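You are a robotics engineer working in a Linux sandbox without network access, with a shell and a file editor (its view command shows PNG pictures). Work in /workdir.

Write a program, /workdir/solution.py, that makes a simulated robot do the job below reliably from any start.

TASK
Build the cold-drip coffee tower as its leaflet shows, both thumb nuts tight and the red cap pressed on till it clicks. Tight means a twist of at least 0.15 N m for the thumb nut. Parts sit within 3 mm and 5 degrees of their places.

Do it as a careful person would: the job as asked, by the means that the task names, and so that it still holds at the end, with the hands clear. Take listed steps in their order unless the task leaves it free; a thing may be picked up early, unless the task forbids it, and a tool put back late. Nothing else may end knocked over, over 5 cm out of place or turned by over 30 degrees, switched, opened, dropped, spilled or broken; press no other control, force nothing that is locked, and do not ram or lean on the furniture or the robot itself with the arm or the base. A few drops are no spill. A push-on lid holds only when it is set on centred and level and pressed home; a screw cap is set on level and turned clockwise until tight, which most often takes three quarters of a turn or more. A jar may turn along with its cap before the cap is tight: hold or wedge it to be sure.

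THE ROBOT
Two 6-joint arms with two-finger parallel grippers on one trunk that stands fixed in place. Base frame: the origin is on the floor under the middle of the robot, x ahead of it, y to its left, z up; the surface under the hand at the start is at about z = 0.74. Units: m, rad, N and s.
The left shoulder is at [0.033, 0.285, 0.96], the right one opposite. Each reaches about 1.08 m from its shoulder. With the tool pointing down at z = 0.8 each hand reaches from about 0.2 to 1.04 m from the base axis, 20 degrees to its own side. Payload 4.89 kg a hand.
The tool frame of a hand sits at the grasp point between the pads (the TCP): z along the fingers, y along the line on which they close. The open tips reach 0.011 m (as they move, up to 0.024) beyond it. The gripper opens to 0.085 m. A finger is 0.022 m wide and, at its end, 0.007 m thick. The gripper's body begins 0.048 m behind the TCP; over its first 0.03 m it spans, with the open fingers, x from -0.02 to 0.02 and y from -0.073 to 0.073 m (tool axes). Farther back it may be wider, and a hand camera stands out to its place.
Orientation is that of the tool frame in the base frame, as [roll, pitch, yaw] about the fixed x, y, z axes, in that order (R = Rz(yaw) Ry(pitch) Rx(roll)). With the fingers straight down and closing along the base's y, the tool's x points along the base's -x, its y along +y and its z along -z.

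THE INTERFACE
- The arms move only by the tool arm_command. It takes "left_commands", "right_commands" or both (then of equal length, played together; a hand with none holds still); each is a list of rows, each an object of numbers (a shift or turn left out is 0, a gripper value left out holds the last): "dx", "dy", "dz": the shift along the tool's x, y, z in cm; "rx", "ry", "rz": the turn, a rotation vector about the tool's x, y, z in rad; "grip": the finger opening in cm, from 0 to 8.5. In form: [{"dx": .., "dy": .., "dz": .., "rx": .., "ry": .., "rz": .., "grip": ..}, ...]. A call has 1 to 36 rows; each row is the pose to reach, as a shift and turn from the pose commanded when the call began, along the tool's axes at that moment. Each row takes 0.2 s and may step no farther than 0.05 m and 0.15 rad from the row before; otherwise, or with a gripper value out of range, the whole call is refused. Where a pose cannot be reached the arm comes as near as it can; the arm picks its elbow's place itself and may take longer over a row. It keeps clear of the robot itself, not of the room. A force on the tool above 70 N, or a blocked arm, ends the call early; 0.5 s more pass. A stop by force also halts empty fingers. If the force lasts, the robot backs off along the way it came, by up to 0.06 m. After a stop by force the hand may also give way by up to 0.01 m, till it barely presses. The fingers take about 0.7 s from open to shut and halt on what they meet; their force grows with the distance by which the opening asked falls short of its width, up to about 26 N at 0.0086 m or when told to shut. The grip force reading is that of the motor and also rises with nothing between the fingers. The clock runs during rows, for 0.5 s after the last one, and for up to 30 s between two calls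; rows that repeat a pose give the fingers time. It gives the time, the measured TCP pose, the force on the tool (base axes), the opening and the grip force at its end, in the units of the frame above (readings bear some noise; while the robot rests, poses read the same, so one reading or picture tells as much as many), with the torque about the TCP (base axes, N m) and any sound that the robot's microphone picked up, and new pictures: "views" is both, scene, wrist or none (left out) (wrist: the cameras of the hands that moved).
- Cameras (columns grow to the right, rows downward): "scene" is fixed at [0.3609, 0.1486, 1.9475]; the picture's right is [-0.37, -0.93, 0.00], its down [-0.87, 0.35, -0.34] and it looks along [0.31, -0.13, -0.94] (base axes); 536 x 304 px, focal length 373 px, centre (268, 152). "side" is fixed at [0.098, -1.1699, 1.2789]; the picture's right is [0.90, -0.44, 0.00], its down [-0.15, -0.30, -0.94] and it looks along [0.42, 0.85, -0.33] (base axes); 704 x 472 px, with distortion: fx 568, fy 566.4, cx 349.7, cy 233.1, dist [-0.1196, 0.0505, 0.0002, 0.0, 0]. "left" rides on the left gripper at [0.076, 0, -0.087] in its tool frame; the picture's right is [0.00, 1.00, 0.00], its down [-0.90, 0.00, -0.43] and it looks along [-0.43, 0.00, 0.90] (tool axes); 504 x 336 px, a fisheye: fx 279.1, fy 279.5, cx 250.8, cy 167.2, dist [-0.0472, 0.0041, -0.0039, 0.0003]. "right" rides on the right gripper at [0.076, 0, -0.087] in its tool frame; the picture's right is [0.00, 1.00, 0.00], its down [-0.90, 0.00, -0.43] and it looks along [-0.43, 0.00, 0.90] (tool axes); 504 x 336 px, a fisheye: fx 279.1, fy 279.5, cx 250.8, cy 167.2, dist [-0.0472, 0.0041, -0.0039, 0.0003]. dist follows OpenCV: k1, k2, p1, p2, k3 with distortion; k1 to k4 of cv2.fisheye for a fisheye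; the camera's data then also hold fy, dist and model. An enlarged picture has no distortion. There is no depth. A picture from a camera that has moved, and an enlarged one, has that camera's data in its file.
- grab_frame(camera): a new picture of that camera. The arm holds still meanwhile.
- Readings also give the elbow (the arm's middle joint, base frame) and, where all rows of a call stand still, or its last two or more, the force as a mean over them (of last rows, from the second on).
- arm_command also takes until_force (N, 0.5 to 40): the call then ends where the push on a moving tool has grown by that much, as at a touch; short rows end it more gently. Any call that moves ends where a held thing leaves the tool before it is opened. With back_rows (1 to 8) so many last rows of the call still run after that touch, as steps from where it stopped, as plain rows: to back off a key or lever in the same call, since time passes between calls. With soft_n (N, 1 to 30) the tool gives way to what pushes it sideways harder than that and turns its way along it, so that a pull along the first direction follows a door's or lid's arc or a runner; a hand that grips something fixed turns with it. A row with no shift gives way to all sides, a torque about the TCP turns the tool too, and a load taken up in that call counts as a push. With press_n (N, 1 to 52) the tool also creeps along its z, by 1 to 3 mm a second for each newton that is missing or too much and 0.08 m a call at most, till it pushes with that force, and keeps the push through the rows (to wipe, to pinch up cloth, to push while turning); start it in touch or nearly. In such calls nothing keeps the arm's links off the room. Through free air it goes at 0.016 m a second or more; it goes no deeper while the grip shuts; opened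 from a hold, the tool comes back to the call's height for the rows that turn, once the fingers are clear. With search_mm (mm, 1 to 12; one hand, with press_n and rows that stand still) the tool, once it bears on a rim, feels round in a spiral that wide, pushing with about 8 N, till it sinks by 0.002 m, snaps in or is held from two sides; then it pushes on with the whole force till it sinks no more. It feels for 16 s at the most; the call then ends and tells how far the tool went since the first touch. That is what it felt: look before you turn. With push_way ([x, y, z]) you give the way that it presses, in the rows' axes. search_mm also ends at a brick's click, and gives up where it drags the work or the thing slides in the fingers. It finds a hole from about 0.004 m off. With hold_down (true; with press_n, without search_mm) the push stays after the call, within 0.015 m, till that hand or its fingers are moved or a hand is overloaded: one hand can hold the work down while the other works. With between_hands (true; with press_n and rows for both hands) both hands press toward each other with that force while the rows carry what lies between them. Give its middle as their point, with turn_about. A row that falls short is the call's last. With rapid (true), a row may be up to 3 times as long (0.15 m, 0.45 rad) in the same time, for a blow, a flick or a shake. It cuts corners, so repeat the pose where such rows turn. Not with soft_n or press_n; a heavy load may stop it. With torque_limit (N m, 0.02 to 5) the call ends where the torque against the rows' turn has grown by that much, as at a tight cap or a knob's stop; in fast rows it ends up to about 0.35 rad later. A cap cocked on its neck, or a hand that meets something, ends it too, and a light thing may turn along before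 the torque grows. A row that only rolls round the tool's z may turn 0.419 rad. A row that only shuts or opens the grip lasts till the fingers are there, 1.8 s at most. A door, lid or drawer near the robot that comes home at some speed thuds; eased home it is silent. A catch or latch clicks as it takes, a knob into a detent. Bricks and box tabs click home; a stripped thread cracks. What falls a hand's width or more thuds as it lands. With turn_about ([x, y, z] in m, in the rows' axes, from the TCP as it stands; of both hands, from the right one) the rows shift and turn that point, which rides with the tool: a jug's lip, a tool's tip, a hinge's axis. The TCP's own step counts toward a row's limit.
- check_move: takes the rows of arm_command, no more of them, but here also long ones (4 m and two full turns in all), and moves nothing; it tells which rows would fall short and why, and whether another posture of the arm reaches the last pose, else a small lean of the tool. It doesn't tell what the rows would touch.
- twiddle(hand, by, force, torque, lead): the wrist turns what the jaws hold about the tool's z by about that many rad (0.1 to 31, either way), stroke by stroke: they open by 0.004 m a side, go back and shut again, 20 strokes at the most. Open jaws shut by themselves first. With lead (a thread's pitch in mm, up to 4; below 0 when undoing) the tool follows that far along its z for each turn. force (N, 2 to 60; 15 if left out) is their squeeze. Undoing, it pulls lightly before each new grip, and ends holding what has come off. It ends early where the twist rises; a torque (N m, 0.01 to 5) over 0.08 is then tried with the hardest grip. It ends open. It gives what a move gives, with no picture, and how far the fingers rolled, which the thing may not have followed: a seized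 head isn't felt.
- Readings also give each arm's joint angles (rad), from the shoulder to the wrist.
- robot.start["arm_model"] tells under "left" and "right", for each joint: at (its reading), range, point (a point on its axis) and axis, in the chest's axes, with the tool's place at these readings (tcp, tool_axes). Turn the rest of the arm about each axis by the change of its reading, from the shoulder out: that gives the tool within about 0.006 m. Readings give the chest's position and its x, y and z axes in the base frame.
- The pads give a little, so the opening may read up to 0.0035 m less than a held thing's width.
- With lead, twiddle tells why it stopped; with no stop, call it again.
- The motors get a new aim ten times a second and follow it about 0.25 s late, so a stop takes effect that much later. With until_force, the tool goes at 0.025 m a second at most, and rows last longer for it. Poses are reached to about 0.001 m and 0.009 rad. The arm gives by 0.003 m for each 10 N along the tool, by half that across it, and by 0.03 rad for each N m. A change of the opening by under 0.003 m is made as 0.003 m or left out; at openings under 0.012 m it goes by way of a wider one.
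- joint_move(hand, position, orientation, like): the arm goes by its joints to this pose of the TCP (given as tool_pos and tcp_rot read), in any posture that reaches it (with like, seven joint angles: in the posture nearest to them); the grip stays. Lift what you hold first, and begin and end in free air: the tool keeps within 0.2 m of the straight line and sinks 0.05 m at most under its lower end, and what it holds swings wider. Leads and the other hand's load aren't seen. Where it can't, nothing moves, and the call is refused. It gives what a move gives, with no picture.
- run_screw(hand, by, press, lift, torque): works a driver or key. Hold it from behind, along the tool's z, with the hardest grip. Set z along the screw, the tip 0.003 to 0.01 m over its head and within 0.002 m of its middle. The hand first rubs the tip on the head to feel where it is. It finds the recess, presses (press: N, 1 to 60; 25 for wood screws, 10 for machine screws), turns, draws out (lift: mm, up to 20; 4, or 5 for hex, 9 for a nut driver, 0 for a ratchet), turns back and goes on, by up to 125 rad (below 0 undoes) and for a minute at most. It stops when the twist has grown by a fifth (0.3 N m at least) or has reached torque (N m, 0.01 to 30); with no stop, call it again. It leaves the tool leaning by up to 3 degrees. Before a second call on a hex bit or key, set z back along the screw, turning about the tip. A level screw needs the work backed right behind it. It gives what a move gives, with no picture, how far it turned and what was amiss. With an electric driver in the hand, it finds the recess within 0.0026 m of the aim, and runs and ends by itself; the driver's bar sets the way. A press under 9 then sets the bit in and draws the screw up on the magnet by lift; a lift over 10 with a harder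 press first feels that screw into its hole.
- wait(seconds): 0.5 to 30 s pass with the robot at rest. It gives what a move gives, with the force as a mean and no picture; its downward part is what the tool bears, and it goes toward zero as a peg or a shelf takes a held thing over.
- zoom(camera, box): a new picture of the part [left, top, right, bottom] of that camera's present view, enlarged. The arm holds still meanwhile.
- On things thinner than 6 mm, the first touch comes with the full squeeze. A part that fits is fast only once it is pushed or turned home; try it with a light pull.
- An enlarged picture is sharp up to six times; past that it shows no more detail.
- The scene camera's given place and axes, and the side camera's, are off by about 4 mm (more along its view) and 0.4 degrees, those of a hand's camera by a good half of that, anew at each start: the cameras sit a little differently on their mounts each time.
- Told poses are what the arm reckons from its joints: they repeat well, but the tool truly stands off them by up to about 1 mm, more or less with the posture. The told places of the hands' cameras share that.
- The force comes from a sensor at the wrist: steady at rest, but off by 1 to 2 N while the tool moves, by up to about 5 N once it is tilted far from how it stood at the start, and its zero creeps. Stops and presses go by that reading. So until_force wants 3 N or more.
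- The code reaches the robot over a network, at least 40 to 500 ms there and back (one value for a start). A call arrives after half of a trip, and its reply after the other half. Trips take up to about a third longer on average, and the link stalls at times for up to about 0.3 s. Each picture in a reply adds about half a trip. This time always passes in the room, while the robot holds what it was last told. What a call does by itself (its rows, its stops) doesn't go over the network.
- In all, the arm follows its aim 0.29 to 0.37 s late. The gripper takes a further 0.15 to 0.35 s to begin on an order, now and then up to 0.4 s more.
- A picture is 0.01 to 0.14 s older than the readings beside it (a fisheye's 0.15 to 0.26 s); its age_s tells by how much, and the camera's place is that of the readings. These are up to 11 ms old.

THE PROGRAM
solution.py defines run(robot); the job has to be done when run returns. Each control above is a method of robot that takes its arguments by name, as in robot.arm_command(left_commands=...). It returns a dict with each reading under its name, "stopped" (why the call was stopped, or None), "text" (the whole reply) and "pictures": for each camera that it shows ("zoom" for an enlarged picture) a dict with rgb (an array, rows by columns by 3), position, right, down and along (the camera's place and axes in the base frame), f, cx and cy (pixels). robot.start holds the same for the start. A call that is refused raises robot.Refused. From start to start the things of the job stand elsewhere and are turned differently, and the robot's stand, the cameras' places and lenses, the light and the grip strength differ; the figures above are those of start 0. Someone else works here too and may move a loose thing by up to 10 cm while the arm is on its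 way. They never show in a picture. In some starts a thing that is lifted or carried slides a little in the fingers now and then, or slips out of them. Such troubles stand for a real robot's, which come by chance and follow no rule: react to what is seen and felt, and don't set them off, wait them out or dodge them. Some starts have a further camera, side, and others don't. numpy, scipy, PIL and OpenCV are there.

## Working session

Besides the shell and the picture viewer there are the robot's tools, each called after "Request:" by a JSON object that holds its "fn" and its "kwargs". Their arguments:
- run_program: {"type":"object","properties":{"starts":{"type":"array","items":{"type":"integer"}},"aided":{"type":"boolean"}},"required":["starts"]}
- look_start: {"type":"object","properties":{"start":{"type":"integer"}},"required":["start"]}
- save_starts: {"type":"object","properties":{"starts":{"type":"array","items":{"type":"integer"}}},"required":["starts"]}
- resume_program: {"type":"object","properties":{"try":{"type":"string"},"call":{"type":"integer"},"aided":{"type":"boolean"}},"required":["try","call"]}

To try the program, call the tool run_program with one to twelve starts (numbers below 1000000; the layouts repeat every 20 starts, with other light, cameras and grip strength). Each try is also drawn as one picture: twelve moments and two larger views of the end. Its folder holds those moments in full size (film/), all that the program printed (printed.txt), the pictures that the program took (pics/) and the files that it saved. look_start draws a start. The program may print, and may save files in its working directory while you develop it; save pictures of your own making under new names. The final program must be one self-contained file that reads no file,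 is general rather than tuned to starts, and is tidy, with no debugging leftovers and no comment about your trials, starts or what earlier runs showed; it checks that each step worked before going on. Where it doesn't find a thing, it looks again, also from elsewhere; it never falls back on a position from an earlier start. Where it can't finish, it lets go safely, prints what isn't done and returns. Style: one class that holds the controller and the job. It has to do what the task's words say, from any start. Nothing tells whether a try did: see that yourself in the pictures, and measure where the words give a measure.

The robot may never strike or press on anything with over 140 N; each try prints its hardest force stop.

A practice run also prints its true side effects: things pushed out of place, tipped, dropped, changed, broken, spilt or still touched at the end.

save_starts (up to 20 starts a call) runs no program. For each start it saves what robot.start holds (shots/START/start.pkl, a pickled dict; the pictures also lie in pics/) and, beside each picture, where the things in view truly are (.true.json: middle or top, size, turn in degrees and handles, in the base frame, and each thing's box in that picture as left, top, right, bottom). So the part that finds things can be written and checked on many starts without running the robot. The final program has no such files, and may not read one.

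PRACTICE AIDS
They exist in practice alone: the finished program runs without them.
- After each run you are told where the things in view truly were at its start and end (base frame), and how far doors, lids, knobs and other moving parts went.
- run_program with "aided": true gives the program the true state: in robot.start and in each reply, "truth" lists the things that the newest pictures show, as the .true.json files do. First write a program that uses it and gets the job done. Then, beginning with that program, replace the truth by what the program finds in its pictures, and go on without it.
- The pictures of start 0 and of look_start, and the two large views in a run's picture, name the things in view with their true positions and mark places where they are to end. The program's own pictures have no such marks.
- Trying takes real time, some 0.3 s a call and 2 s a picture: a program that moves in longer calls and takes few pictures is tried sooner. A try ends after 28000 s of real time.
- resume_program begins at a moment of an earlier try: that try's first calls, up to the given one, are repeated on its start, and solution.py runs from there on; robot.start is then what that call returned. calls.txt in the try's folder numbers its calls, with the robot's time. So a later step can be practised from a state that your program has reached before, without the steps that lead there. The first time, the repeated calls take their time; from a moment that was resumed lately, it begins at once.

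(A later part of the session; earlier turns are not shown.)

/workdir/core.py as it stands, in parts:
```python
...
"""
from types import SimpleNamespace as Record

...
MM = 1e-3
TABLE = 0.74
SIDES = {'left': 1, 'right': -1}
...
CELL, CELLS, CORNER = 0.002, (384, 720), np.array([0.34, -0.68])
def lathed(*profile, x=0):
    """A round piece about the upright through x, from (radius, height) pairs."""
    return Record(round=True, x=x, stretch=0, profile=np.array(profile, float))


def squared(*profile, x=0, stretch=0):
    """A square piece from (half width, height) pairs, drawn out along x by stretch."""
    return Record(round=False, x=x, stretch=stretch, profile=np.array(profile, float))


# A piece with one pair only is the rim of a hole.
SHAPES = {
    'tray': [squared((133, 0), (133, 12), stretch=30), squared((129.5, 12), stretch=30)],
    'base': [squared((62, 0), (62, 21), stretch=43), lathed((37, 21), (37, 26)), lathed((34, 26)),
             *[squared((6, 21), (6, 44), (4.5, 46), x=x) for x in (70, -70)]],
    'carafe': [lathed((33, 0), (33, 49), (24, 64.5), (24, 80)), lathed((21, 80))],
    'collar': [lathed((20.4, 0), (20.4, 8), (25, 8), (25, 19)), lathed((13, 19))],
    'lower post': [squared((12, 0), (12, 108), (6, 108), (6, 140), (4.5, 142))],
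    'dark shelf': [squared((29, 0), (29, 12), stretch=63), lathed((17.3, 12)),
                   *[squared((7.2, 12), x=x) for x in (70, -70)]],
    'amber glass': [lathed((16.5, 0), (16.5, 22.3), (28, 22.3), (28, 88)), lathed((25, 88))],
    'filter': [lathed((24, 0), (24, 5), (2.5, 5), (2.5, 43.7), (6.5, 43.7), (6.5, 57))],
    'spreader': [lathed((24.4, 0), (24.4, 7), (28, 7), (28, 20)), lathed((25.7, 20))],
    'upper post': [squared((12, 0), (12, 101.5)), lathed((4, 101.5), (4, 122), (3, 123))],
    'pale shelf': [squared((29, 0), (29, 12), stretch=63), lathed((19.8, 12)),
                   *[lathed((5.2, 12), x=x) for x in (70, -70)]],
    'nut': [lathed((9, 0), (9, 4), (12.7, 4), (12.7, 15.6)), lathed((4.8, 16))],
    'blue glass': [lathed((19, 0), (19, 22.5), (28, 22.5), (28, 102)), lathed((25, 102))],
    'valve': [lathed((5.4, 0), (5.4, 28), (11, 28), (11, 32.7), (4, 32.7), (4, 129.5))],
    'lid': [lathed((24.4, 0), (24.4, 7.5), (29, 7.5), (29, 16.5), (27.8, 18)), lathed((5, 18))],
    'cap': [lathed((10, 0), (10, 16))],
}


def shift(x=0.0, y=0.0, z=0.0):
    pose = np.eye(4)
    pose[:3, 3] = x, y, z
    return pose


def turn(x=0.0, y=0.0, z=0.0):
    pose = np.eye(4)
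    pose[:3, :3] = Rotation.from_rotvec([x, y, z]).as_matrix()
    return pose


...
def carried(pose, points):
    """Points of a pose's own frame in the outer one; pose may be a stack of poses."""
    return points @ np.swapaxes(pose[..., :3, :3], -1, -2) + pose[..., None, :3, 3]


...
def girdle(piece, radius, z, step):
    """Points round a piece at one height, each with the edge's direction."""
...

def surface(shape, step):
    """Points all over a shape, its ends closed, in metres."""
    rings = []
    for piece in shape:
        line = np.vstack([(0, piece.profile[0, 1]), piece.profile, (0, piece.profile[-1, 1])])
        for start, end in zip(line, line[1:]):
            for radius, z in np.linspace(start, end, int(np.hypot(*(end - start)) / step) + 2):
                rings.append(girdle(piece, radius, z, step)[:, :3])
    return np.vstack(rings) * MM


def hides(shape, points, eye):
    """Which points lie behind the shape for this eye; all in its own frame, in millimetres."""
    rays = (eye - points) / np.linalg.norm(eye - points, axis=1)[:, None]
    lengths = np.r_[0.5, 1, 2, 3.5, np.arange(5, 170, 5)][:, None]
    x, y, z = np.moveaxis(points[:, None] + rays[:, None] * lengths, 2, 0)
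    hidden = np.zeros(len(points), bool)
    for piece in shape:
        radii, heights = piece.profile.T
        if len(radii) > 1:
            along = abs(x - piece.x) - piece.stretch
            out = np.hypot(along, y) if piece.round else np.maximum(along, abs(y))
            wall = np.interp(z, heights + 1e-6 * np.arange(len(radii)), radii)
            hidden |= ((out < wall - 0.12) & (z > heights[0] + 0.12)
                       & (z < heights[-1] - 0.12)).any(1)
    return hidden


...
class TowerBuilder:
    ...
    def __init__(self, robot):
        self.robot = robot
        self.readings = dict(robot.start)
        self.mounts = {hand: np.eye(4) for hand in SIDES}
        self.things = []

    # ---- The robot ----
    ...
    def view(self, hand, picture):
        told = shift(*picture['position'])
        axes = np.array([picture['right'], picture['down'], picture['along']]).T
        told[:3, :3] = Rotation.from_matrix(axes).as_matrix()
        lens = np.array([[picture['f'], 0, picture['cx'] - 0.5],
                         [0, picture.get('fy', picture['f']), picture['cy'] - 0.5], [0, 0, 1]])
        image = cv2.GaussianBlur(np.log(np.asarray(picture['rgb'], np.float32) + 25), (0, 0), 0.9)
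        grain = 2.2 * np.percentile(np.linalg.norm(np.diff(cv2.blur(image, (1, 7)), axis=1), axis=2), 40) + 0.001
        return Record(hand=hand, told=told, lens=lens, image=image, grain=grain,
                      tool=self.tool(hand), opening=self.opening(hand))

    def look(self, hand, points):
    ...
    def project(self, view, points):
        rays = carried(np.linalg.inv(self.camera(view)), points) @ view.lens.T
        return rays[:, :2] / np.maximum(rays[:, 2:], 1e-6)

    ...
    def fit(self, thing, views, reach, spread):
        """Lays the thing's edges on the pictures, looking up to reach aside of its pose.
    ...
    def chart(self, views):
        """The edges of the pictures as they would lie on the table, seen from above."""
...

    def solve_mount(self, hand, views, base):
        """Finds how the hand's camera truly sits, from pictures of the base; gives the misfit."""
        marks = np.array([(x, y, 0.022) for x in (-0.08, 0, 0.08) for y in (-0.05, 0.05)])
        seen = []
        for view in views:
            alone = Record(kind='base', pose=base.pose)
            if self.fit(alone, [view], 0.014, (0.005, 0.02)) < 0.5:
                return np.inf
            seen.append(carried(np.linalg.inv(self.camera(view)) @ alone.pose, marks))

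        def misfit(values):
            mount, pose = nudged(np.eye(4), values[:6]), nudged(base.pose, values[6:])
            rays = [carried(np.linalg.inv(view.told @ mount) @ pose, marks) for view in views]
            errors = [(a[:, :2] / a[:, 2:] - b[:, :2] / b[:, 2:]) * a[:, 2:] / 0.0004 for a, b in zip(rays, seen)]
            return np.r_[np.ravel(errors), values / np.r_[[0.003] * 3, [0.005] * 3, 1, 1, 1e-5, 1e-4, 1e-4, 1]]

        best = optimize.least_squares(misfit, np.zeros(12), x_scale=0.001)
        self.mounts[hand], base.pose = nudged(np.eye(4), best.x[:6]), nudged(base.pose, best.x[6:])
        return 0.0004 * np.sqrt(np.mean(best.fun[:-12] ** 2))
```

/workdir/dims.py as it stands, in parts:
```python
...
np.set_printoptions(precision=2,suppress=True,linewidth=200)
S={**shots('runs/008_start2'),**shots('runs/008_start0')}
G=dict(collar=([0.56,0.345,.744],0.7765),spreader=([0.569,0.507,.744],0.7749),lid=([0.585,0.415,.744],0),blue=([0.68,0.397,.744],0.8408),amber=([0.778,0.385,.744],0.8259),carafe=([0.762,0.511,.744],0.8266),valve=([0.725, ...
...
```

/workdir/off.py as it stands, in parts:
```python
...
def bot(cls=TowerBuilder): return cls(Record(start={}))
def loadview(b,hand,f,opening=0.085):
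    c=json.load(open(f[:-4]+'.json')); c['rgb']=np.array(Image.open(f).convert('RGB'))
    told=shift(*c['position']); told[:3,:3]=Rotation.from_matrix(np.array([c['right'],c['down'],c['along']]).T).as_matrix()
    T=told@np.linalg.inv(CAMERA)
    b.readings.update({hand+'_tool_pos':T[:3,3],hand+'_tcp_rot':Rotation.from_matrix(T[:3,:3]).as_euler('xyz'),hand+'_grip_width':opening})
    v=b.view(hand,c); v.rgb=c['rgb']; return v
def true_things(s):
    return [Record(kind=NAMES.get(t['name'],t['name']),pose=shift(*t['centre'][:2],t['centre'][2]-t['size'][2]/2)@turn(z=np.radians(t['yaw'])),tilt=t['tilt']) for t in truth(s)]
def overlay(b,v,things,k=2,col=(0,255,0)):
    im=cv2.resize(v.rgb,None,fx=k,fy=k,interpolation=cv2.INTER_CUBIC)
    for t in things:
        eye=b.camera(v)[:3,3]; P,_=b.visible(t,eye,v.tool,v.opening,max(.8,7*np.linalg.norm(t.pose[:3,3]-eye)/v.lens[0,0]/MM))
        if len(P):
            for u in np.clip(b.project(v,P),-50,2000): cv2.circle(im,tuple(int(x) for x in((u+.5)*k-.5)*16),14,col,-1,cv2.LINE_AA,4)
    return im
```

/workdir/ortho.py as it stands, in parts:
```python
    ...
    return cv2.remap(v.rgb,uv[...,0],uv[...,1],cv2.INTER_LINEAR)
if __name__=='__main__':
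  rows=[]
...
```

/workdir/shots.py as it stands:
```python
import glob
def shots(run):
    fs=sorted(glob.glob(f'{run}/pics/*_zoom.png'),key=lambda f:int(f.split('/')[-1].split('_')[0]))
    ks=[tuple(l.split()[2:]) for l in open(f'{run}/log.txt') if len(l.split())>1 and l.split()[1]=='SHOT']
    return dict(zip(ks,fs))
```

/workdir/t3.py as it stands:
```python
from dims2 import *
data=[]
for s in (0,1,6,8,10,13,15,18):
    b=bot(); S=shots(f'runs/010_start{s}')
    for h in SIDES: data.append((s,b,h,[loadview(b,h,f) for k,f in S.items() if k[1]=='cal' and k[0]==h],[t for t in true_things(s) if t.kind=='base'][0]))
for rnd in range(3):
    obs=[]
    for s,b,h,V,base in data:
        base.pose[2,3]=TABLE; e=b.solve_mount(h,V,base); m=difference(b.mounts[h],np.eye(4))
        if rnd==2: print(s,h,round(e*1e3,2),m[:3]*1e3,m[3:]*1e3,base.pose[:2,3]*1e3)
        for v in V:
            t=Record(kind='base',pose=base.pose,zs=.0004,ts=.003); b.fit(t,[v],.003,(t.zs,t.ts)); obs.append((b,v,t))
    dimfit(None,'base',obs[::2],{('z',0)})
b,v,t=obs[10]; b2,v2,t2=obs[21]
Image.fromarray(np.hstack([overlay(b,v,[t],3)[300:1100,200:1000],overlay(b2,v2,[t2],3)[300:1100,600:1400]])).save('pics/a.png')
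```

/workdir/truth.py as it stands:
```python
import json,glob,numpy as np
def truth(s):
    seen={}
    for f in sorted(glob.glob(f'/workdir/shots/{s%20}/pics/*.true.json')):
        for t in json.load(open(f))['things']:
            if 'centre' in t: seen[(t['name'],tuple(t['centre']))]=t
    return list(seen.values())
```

View /workdir/pics/a.png

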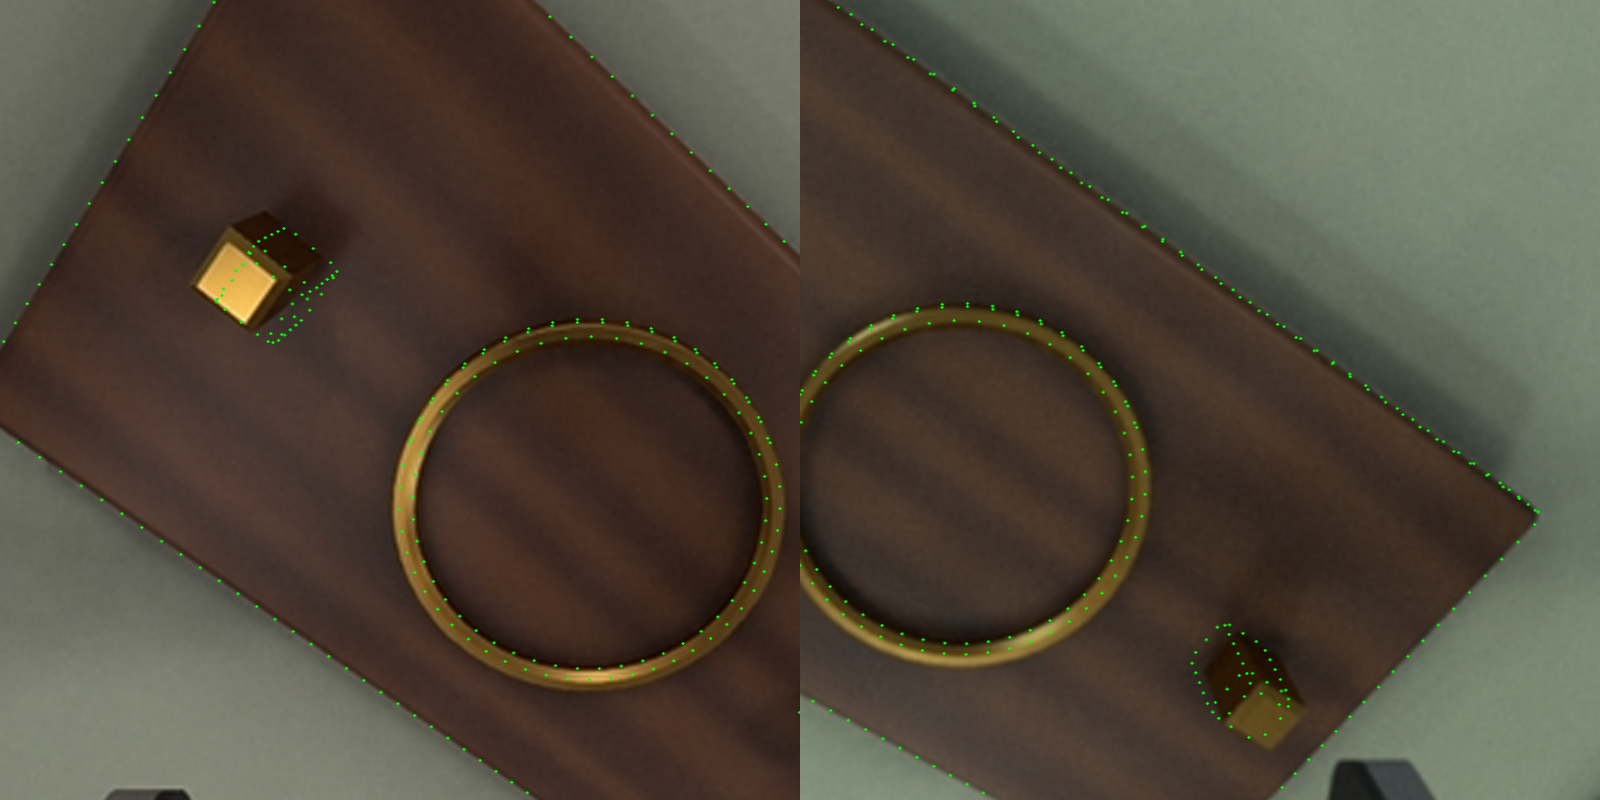

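```bash
cd /workdir && sed -i 's/for x in (70, -70)/for x in (75, -75)/' core.py && python - <<'E'
s=open('/workdir/core.py').read()
s=s.replace("squared((62, 0), (62, 21), stretch=43), lathed((37, 21), (37, 26)), lathed((34, 26)),","squared((62, 0.5), (62, 20.3), stretch=43), lathed((38, 22), (38, 26)), lathed((34, 25)),")
s=s.replace("squared((6, 21), (6, 44), (4.5, 46), x=x)","squared((6, 22), (6, 44.5), (4.5, 46), x=x)")
open('/workdir/core.py','w').write(s)
E
sed -i "s/{('z',0)})/{('r',62)})/" t3.py; python t3.py
```

```text
base [[[62.0, 2.43], [62.0, 19.9]], [[37.94, 21.0], [37.94, 25.93]], [[34.51, 23.76]], [[5.96, 21.0], [5.96, 41.6], [4.79, 44.79]], [[5.9, 21.0], [5.9, 41.6], [4.95, 44.79]]] q 0.95
   support {(0, 0): 1.0, (0, 0.5): 0.95, (0, 1): 1.0, (1, 0): 0.95, (1, 0.5): 0.99, (1, 1): 0.88, (3, 0): 0.99, (3, 0.5): 0.87, (3, 1): 0.87, (3, 2): 0.97, (4, 0): 0.9, (4, 0.5): 0.72, (4, 1): 0.9, (4, 2): 0.92}
base [[[62.0, 3.82], [62.0, 19.19]], [[37.95, 20.32], [37.95, 25.51]], [[34.51, 23.76]], [[5.97, 20.32], [5.97, 40.7], [4.81, 43.91]], [[5.93, 20.32], [5.93, 40.7], [5.01, 43.91]]] q 0.96
   support {(0, 0): 1.0, (0, 0.5): 0.91, (0, 1): 0.99, (1, 0): 0.95, (1, 0.5): 0.98, (1, 1): 0.92, (3, 0): 0.99, (3, 0.5): 0.86, (3, 1): 0.84, (3, 2): 0.95, (4, 0): 0.92, (4, 0.5): 0.8, (4, 1): 0.92, (4, 2): 0.83}
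0 left 0.17 [ 1.24 -3.51  1.64] [-2.96  0.57 -0.19] [616.28 105.92]
0 right 0.21 [ 0.15 -2.06  2.05] [-4.3  -2.16 -0.99] [615.51 105.95]
1 left 0.2 [-1.   -3.82  2.38] [-1.56  1.16  0.66] [664.04  -7.43]
1 right 0.18 [-1.38 -3.53  5.13] [-2.47 -3.74 -1.35] [663.45  -6.75]
6 left 0.13 [0.96 0.52 1.69] [-1.14 -3.32 -1.66] [736.85  74.5 ]
6 right 0.16 [ 2.03 -3.07  0.52] [-7.43 -0.16 -0.47] [737.63  74.57]
8 left 0.16 [-0.29 -1.01  2.24] [-0.48 -1.18 -0.45] [666.02  97.58]
8 right 0.16 [-1.15 -1.02  2.76] [1.07 1.18 1.06] [664.63  98.25]
10 left 0.24 [-0.69 -0.58  3.5 ] [ 2.23 -7.7  -3.4 ] [698.76  22.64]
10 right 0.14 [-0.42 -0.93  3.08] [-3.88 -0.69 -0.27] [699.75  23.18]
13 left 0.2 [-1.01 -1.06 -0.12] [ 3.84 -3.62 -1.38] [572.37 111.25]
13 right 0.19 [ 0.42 -0.75 -2.82] [-0.95 -0.82 -0.7 ] [572.37 112.29]
15 left 0.14 [-0.96 -1.86  0.39] [-1.54 -0.04  0.47] [839.09  23.89]
15 right 0.13 [ 0.92 -3.57 -0.57] [-0.21  0.13 -0.07] [839.2   23.59]
18 left 0.12 [ 0.64 -0.35 -0.05] [-7.71 -4.39 -2.43] [629.77 119.21]
18 right 0.18 [-0.81 -3.65  1.37] [-1.9   1.92  1.1 ] [629.86 117.73]
base [[[62.0, 4.72], [62.0, 18.55]], [[37.93, 19.72], [37.93, 24.94]], [[34.55, 23.35]], [[5.97, 19.72], [5.97, 40.06], [4.84, 43.22]], [[5.92, 19.72], [5.92, 40.06], [5.04, 43.22]]] q 0.95
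   support {(0, 0): 0.99, (0, 0.5): 0.9, (0, 1): 1.0, (1, 0): 0.95, (1, 0.5): 1.0, (1, 1): 0.91, (2, 0): 0.79, (3, 0): 0.99, (3, 0.5): 0.85, (3, 1): 0.85, (3, 2): 0.92, (4, 0): 0.92, (4, 0.5): 0.79, (4, 1): 0.91, (4, 2): 0.79}
```

View /workdir/pics/a.png

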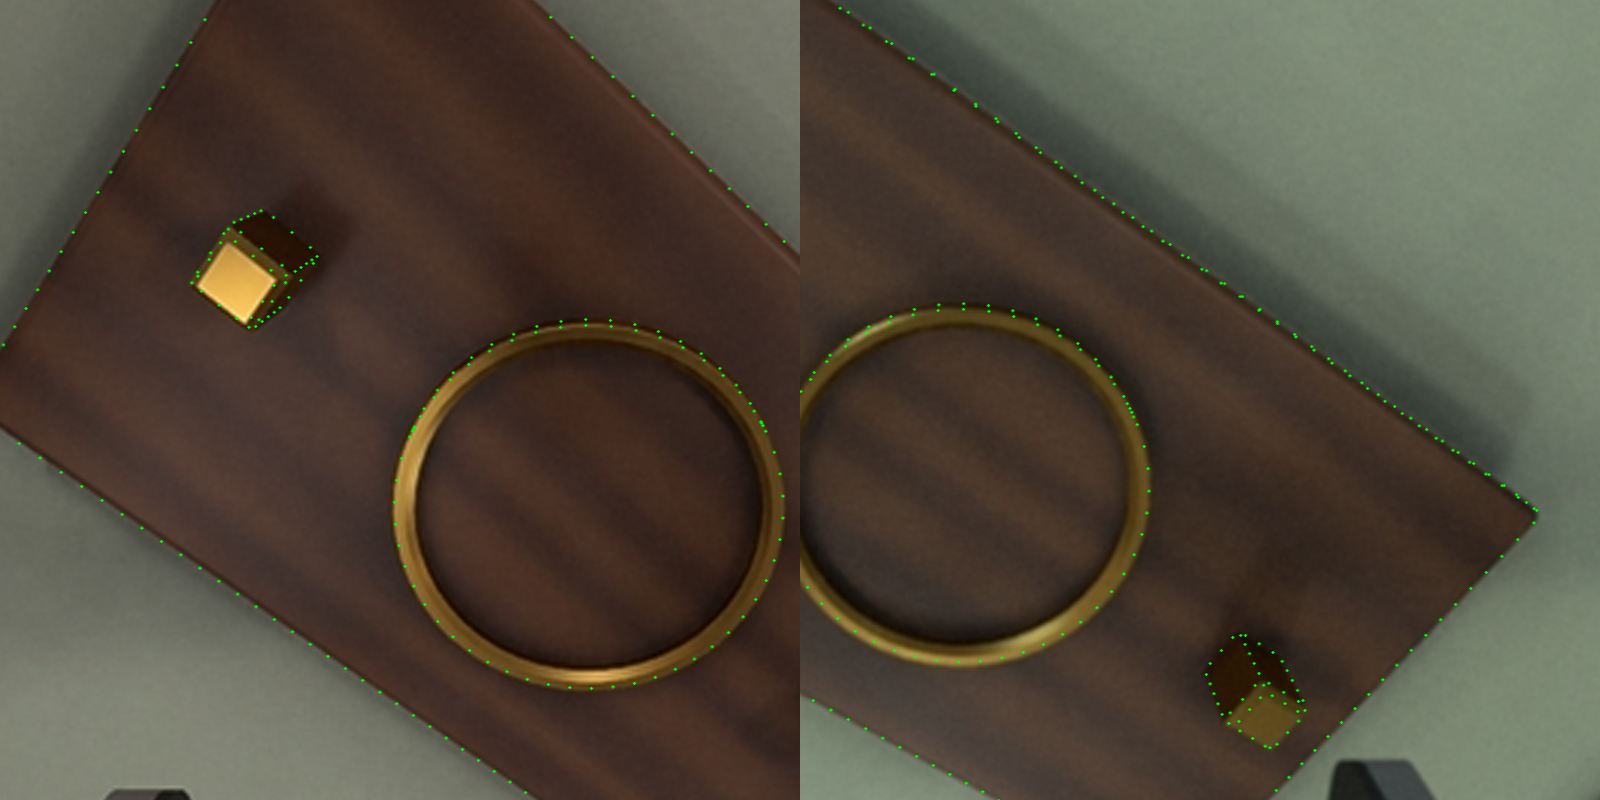

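```bash
cd /workdir && python - <<'E'
s=open('core.py').read()
a=s.index("# A piece with one pair only"); b=s.index("def shift(")
s=s[:a]+'''# A piece with one pair only is the rim of a hole.
SHAPES = {
    'tray': [squared((133, 0), (133, 12), stretch=30), squared((129.5, 12), stretch=30)],
    'base': [squared((62, 6.5), (62, 21.2), stretch=43), lathed((38, 22.4), (38, 27.6)),
             *[squared((6, 22.4), (6, 42.8), (4.8, 46), x=x) for x in (75, -75)]],
    'pale shelf': [squared((29, 0), (29, 12), stretch=63), lathed((19.8, 12)),
                   *[lathed((5.2, 12), x=x) for x in (75, -75)]],
    'dark shelf': [squared((29, 0), (29, 12), stretch=63), lathed((17.3, 12)),
                   *[squared((7.2, 12), x=x) for x in (75, -75)]],
    'blue glass': [lathed((19, 0), (19, 22.5), (28, 22.5), (28, 102)), lathed((25, 102))],
    'amber glass': [lathed((16.5, 0), (16.5, 22.3), (28, 22.3), (28, 88)), lathed((25, 88))],
    'lid': [lathed((24.4, 0), (24.4, 7.5), (29, 7.5), (29, 16.5), (27.8, 18)), lathed((5, 18))],
    'collar': [lathed((20.4, 0), (20.4, 8), (25, 8), (25, 19)), lathed((13, 19))],
    'spreader': [lathed((24.4, 0), (24.4, 7), (28, 7), (28, 20)), lathed((25.7, 20))],
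    'lower post': [squared((12, 0), (12, 108), (6, 108), (6, 140), (4.5, 142))],
    'upper post': [squared((12, 0), (12, 101.5)), lathed((4, 101.5), (4, 122), (3, 123))],
    'cap': [lathed((10, 0), (10, 16))],
    'valve': [lathed((5.4, 0), (5.4, 28), (11, 28), (11, 32.7), (4, 32.7), (4, 129.5))],
    'nut': [lathed((9, 0), (9, 4), (12.7, 4), (12.7, 15.6)), lathed((4.8, 16))],
    'filter': [lathed((24, 0), (24, 5), (2.5, 5), (2.5, 43.7), (6.5, 43.7), (6.5, 57))],
    'carafe': [lathed((33, 0), (33, 49), (24, 64.5), (24, 80)), lathed((21, 80))],
}

# Logarithms of red over green, blue over green and brightness, each against the trays'.
COLOURS = {
    'pale shelf': (0.16, -0.21, -0.1), 'dark shelf': (0.11, -0.03, -0.5),
    'blue glass': (-0.17, 0.2, -0.35), 'amber glass': (0.24, -0.14, -0.55),
    'lid': (0.19, -0.24, -0.25), 'collar': (-0.03, 0.07, -0.85), 'spreader': (-0.01, 0.02, -0.2),
    'lower post': (0.09, -0.1, -0.65), 'upper post': (0.13, -0.21, -0.35),
    'cap': (0.66, 0.05, -0.45), 'valve': (0.13, -0.34, -0.4), 'nut': (0.11, -0.44, -0.4),
    'filter': (-0.01, 0.02, 0.0), 'carafe': (-0.05, 0.02, -0.1),
}


'''+s[b:]
a=s.index("def surface("); b=s.index("def hides(")
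s=s[:a]+'''@lru_cache
def surface(kind, step):
    """Points all over a kind of thing, step millimetres apart, in metres."""
    rings = []
    for piece in SHAPES[kind]:
        line = np.vstack([(0, piece.profile[0, 1]), piece.profile, (0, piece.profile[-1, 1])])
        for start, end in zip(line, line[1:]):
            for radius, z in np.linspace(start, end, int(np.hypot(*(end - start)) / step) + 2):
                rings.append(girdle(piece, radius, z, step)[:, :3])
    return np.vstack(rings) * MM


def cells_of(points):
    """Where points lie in the maps of the table."""
    cells = np.clip(np.rint((points[..., :2] - CORNER) / CELL), 0, np.subtract(CELLS, 1)).astype(int)
    return cells[..., 0], cells[..., 1]


def widened(heights, cells):
    return cv2.dilate(heights, cv2.getStructuringElement(cv2.MORPH_ELLIPSE, (2 * cells + 1,) * 2))


def headings(kind, step):
    """Turns about the upright, step degrees apart, that show a kind of thing differently."""
    piece = SHAPES[kind][0]
    return [0.0] if piece.round else np.radians(np.arange(0, 180 if piece.stretch else 90, step))


'''+s[b:]
s=s.replace("from types import","from functools import lru_cache\nfrom types import")
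s=s.replace("grain=grain,\n","grain=grain,\n                      white=np.percentile(image[::4, ::4].mean(2), 80),\n")
s=s.replace("        self.things = []\n","        self.tints = {hand: np.zeros(3) for hand in SIDES}\n        self.things = []\n")
a=s.index("    def solve_mount(")
s=s[:a]+'''    def heights(self, things):
        """A map of how high these things stand."""
        heights = np.full(CELLS, TABLE, np.float32)
        for thing in things:
            points = carried(thing.pose, surface(thing.kind, 1.4))
            np.maximum.at(heights, cells_of(points), points[:, 2].astype(np.float32))
        return heights

    def colour(self, views, thing):
        """The thing's colour as in COLOURS, or None if no picture shows it."""
        points, found = carried(thing.pose, surface(thing.kind, 5)), []
        for view in views:
            pixels = np.rint(self.project(view, points)).astype(int)
            pixels = pixels[((pixels >= 0) & (pixels < view.image.shape[1::-1])).all(1)]
            if len(pixels) > 0.3 * len(points):
                red, green, blue = np.median(view.image[pixels[:, 1], pixels[:, 0]], 0)
                found.append([red - green, blue - green, (red + green + blue) / 3 - view.white]
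                             - self.tints[view.hand])
        return np.median(found, 0) if found else None

    def find(self, chart, kind):
        """The best match for a kind of thing where nothing else stands, or None."""
        taken = self.heights([thing for thing in self.things if thing.kind != 'tray']) > TABLE
        shelf = 'shelf' in kind
        rests = [shift(z=TABLE + (0.009 if shelf else 0.003)) @ turn(z=heading)
                 for heading in headings(kind, 2 if shelf else 8)]
        ranked = []
        for match, pose in self.guesses(chart, kind, rests, 30):
            thing = Record(kind=kind, pose=pose, step=None)
            colour = self.colour(chart.views, thing)
            if colour is not None and taken[cells_of(carried(pose, surface(kind, 5)))].mean() < 0.25:
                unlike = np.sum(((colour - COLOURS[kind]) / [0.06, 0.06, 0.2]) ** 2)
                ranked.append((match / (1 + unlike / 8) ** 2, thing))
        ranked.sort(key=lambda entry: -entry[0])
        tilts = [(0, 0), (0.2, 0), (-0.2, 0), (0, 0.1), (0, -0.1)] if shelf else [(0, 0)]
        best = None
        for match, guess in ranked[:4]:
            for tilt in tilts if match > 0.5 * ranked[0][0] else ():
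                thing = Record(kind=kind, pose=guess.pose @ turn(*tilt), step=None)
                thing.quality = self.fit(thing, self.showing(chart.views, thing), 0.007, (0.004, 0.06))
                thing.score = match ** 0.5 * thing.quality ** 2
                if best is None or thing.score > best.score:
                    best = thing
        return best

    def showing(self, views, thing):
        """The pictures that the thing lies in."""
        points = carried(thing.pose, surface(thing.kind, 10))
        return [view for view in views if (abs(self.project(view, points) / view.image.shape[1::-1] - 0.5)
                                           < 0.5).all(1).mean() > 0.15]

    def find_trays(self, chart):
        """Finds the two trays, whose colour also tells each camera's tint."""
        rests = [shift(z=TABLE) @ turn(z=heading) for heading in headings('tray', 2)]
        guesses = [pose for _, pose in self.guesses(chart, 'tray', rests, 30)]
        other = next(pose for pose in guesses if abs(pose[1, 3] - guesses[0][1, 3]) > 0.3)
        for hand, pose in zip(SIDES, sorted((guesses[0], other), key=lambda pose: -pose[1, 3])):
            tray = Record(kind='tray', pose=pose, step=None)
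            self.fit(tray, self.showing(chart.views, tray), 0.005, (0.0002, 0.001))
            self.things.append(tray)
            self.tints[hand] += self.colour([view for view in chart.views if view.hand == hand], tray)

'''+s[a:]
open('core.py','w').write(s)
E
cat > t4.py <<'E'
from off import *
def prep(s):
    b=bot(); S=shots(f'runs/010_start{s}'); V=[loadview(b,k[0],f) for k,f in S.items() if k[1]=='survey']
    base=Record(kind='base',pose=b.guesses(b.chart(V),'base',[shift(z=TABLE)@turn(z=y) for y in headings('base',2)],1)[0][1],step=None)
    for h in SIDES: b.solve_mount(h,[loadview(b,h,f) for k,f in S.items() if k[1]=='cal' and k[0]==h],base)
    b.things.append(base); ch=b.chart(V); b.find_trays(ch); return b,ch
if __name__=='__main__':
  for s in map(int,sys.argv[1:]):
    t0=time.time(); b,ch=prep(s); T=true_things(s); out=[]
    for kind in COLOURS:
        for n in range(2 if kind in('nut','lower post','upper post') else 1):
            t=b.find(ch,kind)
            if t is None: out.append(kind+' NONE'); continue
            b.things.append(t); H=surface(kind,5)[:,2].max()/2; c=carried(t.pose,np.array([[0,0,H]]))[0]
            d=min((c-(x.pose[:3,3]+[0,0,H]) for x in T if x.kind==kind),key=np.linalg.norm,default=np.zeros(3))*1e3
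            out.append(f"{kind[:5]} {t.score:.2f}/{t.quality:.2f} {d[0]:.0f},{d[1]:.0f},{d[2]:.0f} t{np.degrees(np.arccos(t.pose[2,2])):.0f}")
    print(s,round(time.time()-t0),' | '.join(out))
E
python t4.py 0 1 4 5 6 > /tmp/a.txt & python t4.py 8 10 13 15 18; wait; cat /tmp/a.txt
```

```text
8 12 pale  0.54/0.83 -0,1,2 t1 | dark  0.63/0.96 -0,1,2 t2 | blue  0.62/0.93 2,0,0 t1 | amber 0.58/0.87 1,-1,2 t0 | lid 0.41/0.73 1,0,2 t1 | colla 0.58/0.86 1,1,2 t3 | sprea 0.44/0.81 1,1,-0 t3 | lower 0.46/0.91 -0,1,2 t0 | lower 0.42/0.93 -1,1,3 t0 | upper 0.56/0.95 -0,1,1 t0 | upper 0.54/0.93 -0,1,1 t0 | cap 0.67/0.92 0,0,0 t1 | valve 0.48/0.81 2,-0,-1 t0 | nut 0.45/0.78 -1,1,1 t3 | nut 0.38/0.87 202,-272,-3 t3 | filte 0.65/0.90 1,-0,0 t0 | caraf 0.28/0.69 1,-1,1 t0
10 10 pale  0.55/0.88 1,0,1 t2 | dark  0.50/0.90 1,-1,1 t2 | blue  0.53/0.83 1,-1,-2 t0 | amber 0.46/0.79 0,-1,2 t1 | lid 0.43/0.75 -0,-0,-1 t1 | colla 0.59/0.88 -0,-1,2 t1 | sprea 0.57/0.84 1,2,-4 t2 | lower 0.46/0.93 1,-1,1 t0 | lower 0.42/0.93 1,-1,1 t0 | upper 0.44/0.85 1,-1,1 t0 | upper 0.41/0.85 0,-1,1 t0 | cap 0.29/0.85 0,0,0 t2 | valve 0.49/0.81 -0,-1,2 t0 | nut 0.21/0.61 10,-247,-3 t1 | nut 0.20/0.64 1,1,-2 t0 | filte 0.67/0.92 -1,1,-1 t1 | caraf 0.18/0.61 2,1,-3 t1
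13 11 pale  0.43/0.82 1,1,-0 t3 | dark  0.46/0.90 1,1,1 t5 | blue  0.58/0.90 1,-1,1 t0 | amber 0.57/0.94 1,-2,2 t0 | lid 0.50/0.83 0,-3,1 t1 | colla 0.61/0.90 1,-2,1 t1 | sprea 0.44/0.77 -0,-2,-1 t1 | lower 0.41/0.87 1,1,2 t0 | lower 0.26/0.90 1,1,1 t0 | upper 0.55/0.99 1,1,2 t0 | upper 0.46/0.95 1,0,1 t0 | cap 0.49/0.90 0,0,0 t2 | valve 0.60/0.88 0,-1,-1 t0 | nut 0.42/0.80 3,-95,2 t2 | nut 0.28/0.67 1,1,1 t2 | filte 0.65/0.93 1,-1,0 t0 | caraf 0.20/0.65 1,-0,1 t2
15 10 pale  0.64/0.88 1,1,1 t7 | dark  0.68/0.95 2,1,1 t2 | blue  0.59/0.91 -0,-1,1 t0 | amber 0.61/0.89 0,-0,0 t0 | lid 0.52/0.83 -0,-0,1 t0 | colla 0.69/0.96 -0,-0,1 t1 | sprea 0.32/0.65 -7,7,-2 t2 | lower 0.49/0.98 1,1,3 t0 | lower 0.37/0.96 1,1,3 t0 | upper 0.49/0.97 1,1,3 t0 | upper 0.48/0.93 2,1,2 t0 | cap 0.57/0.86 0,0,0 t1 | valve 0.43/0.80 0,-1,1 t0 | nut 0.63/0.91 0,1,1 t3 | nut 0.34/0.88 132,-290,-2 t2 | filte 0.54/0.86 0,0,1 t0 | caraf 0.21/0.71 1,0,1 t1
18 10 pale  0.53/0.84 -1,-0,-2 t1 | dark  0.47/0.82 -0,-0,1 t2 | blue  0.72/0.96 -1,2,1 t0 | amber 0.64/0.93 -0,2,2 t0 | lid 0.45/0.76 -0,1,2 t3 | colla 0.64/0.90 0,2,2 t1 | sprea 0.40/0.73 -4,3,-3 t1 | lower 0.42/0.86 -0,1,1 t0 | lower 0.35/0.88 -0,1,1 t0 | upper 0.55/0.92 -0,1,2 t0 | upper 0.46/0.91 -0,1,2 t0 | cap 0.73/0.98 0,0,0 t1 | valve 0.55/0.87 -0,2,1 t1 | nut 0.28/0.71 297,-30,-4 t0 | nut 0.26/0.60 -1,1,-1 t2 | filte 0.59/0.87 -0,2,1 t1 | caraf 0.28/0.68 -0,2,1 t1
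0 12 pale  0.65/0.92 -1,-0,1 t14 | dark  0.65/0.96 -0,1,2 t2 | blue  0.74/0.98 1,1,2 t1 | amber 0.59/0.87 0,1,1 t0 | lid 0.57/0.88 0,1,3 t1 | colla 0.61/0.91 0,2,2 t1 | sprea 0.54/0.83 -2,4,-3 t1 | lower 0.50/0.92 -0,1,2 t0 | lower 0.47/0.93 -0,1,2 t0 | upper 0.63/0.96 -0,1,2 t0 | upper 0.62/0.97 -0,1,2 t0 | cap 0.59/1.00 0,0,0 t4 | valve 0.64/0.95 0,1,0 t1 | nut 0.62/0.90 -9,-173,1 t2 | nut 0.52/0.83 -0,0,0 t1 | filte 0.62/0.90 0,1,1 t0 | caraf 0.24/0.70 1,1,1 t1
1 10 pale  0.57/0.86 1,1,1 t0 | dark  0.56/0.91 1,0,0 t1 | blue  0.60/0.91 1,0,2 t0 | amber 0.68/0.95 1,-1,1 t0 | lid 0.61/0.87 1,0,3 t3 | colla 0.58/0.86 0,0,2 t1 | sprea 0.55/0.84 1,-0,2 t2 | lower 0.40/0.87 0,1,2 t0 | lower 0.39/0.89 1,1,2 t0 | upper 0.47/0.88 1,1,1 t0 | upper 0.41/0.88 0,1,2 t0 | cap 0.58/0.88 0,0,0 t2 | valve 0.46/0.77 1,-1,1 t1 | nut 0.31/0.63 -7,-90,-1 t3 | nut 0.29/0.63 1,1,1 t2 | filte 0.61/0.88 0,-0,1 t0 | caraf 0.31/0.69 1,-0,0 t1
4 10 pale  0.54/0.91 2,0,1 t2 | dark  0.51/0.89 2,0,1 t8 | blue  0.53/0.87 1,0,1 t1 | amber 0.56/0.90 0,-1,2 t0 | lid 0.43/0.75 1,-1,2 t0 | colla 0.68/0.92 0,-1,2 t1 | sprea 0.35/0.70 4,-2,-1 t1 | lower 0.48/0.94 2,0,1 t0 | lower 0.47/0.95 2,1,1 t0 | upper 0.55/0.95 2,1,1 t0 | upper 0.52/0.93 2,1,1 t0 | cap 0.66/0.96 0,0,0 t1 | valve 0.44/0.83 0,-1,2 t0 | nut 0.40/0.73 -190,-180,-2 t2 | nut 0.26/0.70 2,1,2 t2 | filte 0.55/0.86 0,-1,2 t0 | caraf 0.18/0.60 0,-0,1 t0
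5 11 pale  0.47/0.85 2,-2,-4 t1 | dark  0.53/0.86 3,-2,-4 t4 | blue  0.62/0.94 0,-1,2 t0 | amber 0.69/0.94 0,-1,1 t0 | lid 0.65/0.91 -0,-1,2 t1 | colla 0.77/0.97 0,-1,2 t1 | sprea 0.58/0.85 -0,-1,1 t1 | lower 0.58/0.96 2,-2,-4 t0 | lower 0.35/0.85 2,-2,-3 t0 | upper 0.54/0.94 2,-2,-3 t0 | upper 0.50/0.93 2,-2,-4 t0 | cap 0.64/0.96 0,0,0 t0 | valve 0.52/0.87 -0,-2,2 t0 | nut 0.34/0.77 -15,-147,-5 t2 | nut 0.24/0.60 2,-1,-4 t2 | filte 0.65/0.92 1,-1,0 t0 | caraf 0.23/0.67 1,-1,1 t1
6 10 pale  0.66/0.90 2,-1,1 t14 | dark  0.59/0.91 1,1,0 t1 | blue  0.53/0.96 0,-1,1 t0 | amber 0.55/0.90 1,-1,0 t0 | lid 0.40/0.77 -0,-2,2 t1 | colla 0.62/0.90 -1,-1,0 t1 | sprea 0.39/0.85 -1,-1,-0 t1 | lower 0.52/0.97 1,0,2 t0 | lower 0.41/0.95 1,-0,2 t0 | upper 0.54/0.89 1,0,2 t0 | upper 0.54/0.94 1,-0,2 t0 | cap 0.64/0.93 0,0,0 t1 | valve 0.53/0.85 -0,-2,-0 t0 | nut 0.52/0.80 95,-217,-3 t2 | nut 0.43/0.75 1,1,-0 t2 | filte 0.48/0.82 0,-1,1 t1 | caraf 0.19/0.64 1,-1,-0 t0
numpy/_core/fromnumeric.py:3860: RuntimeWarning: Mean of empty slice.
  return _methods._mean(a, axis=axis, dtype=dtype,
numpy/_core/_methods.py:144: RuntimeWarning: invalid value encountered in scalar divide
  ret = ret.dtype.type(ret / rcount)
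```

```bash
cd /workdir && cat > t5.py <<'E'
from t4 import *
ims=[]
for s in (15,0,18,4):
    b,ch=prep(s); t=b.find(ch,'spreader')
    for v in b.showing(ch.views,t)[:2]:
        u=np.clip(b.project(v,t.pose[None,:3,3]+[0,0,.01])[0].astype(int),64,440)*3
        ims.append(overlay(b,v,[t],3)[u[1]-190:u[1]+190,u[0]-190:u[0]+190])
S=shots('runs/008_start2')
for k in('above','oblique','own','side'): ims.append(cv2.resize(np.array(Image.open(S['spreader',k]).convert('RGB')),(380,380)))
ims+=[ims[0]*0]*(-len(ims)%4)
Image.fromarray(np.vstack([np.hstack(ims[i:i+4]) for i in range(0,len(ims),4)])).save('pics/a.png')
E
python t5.py
```

```text
(no output)
```

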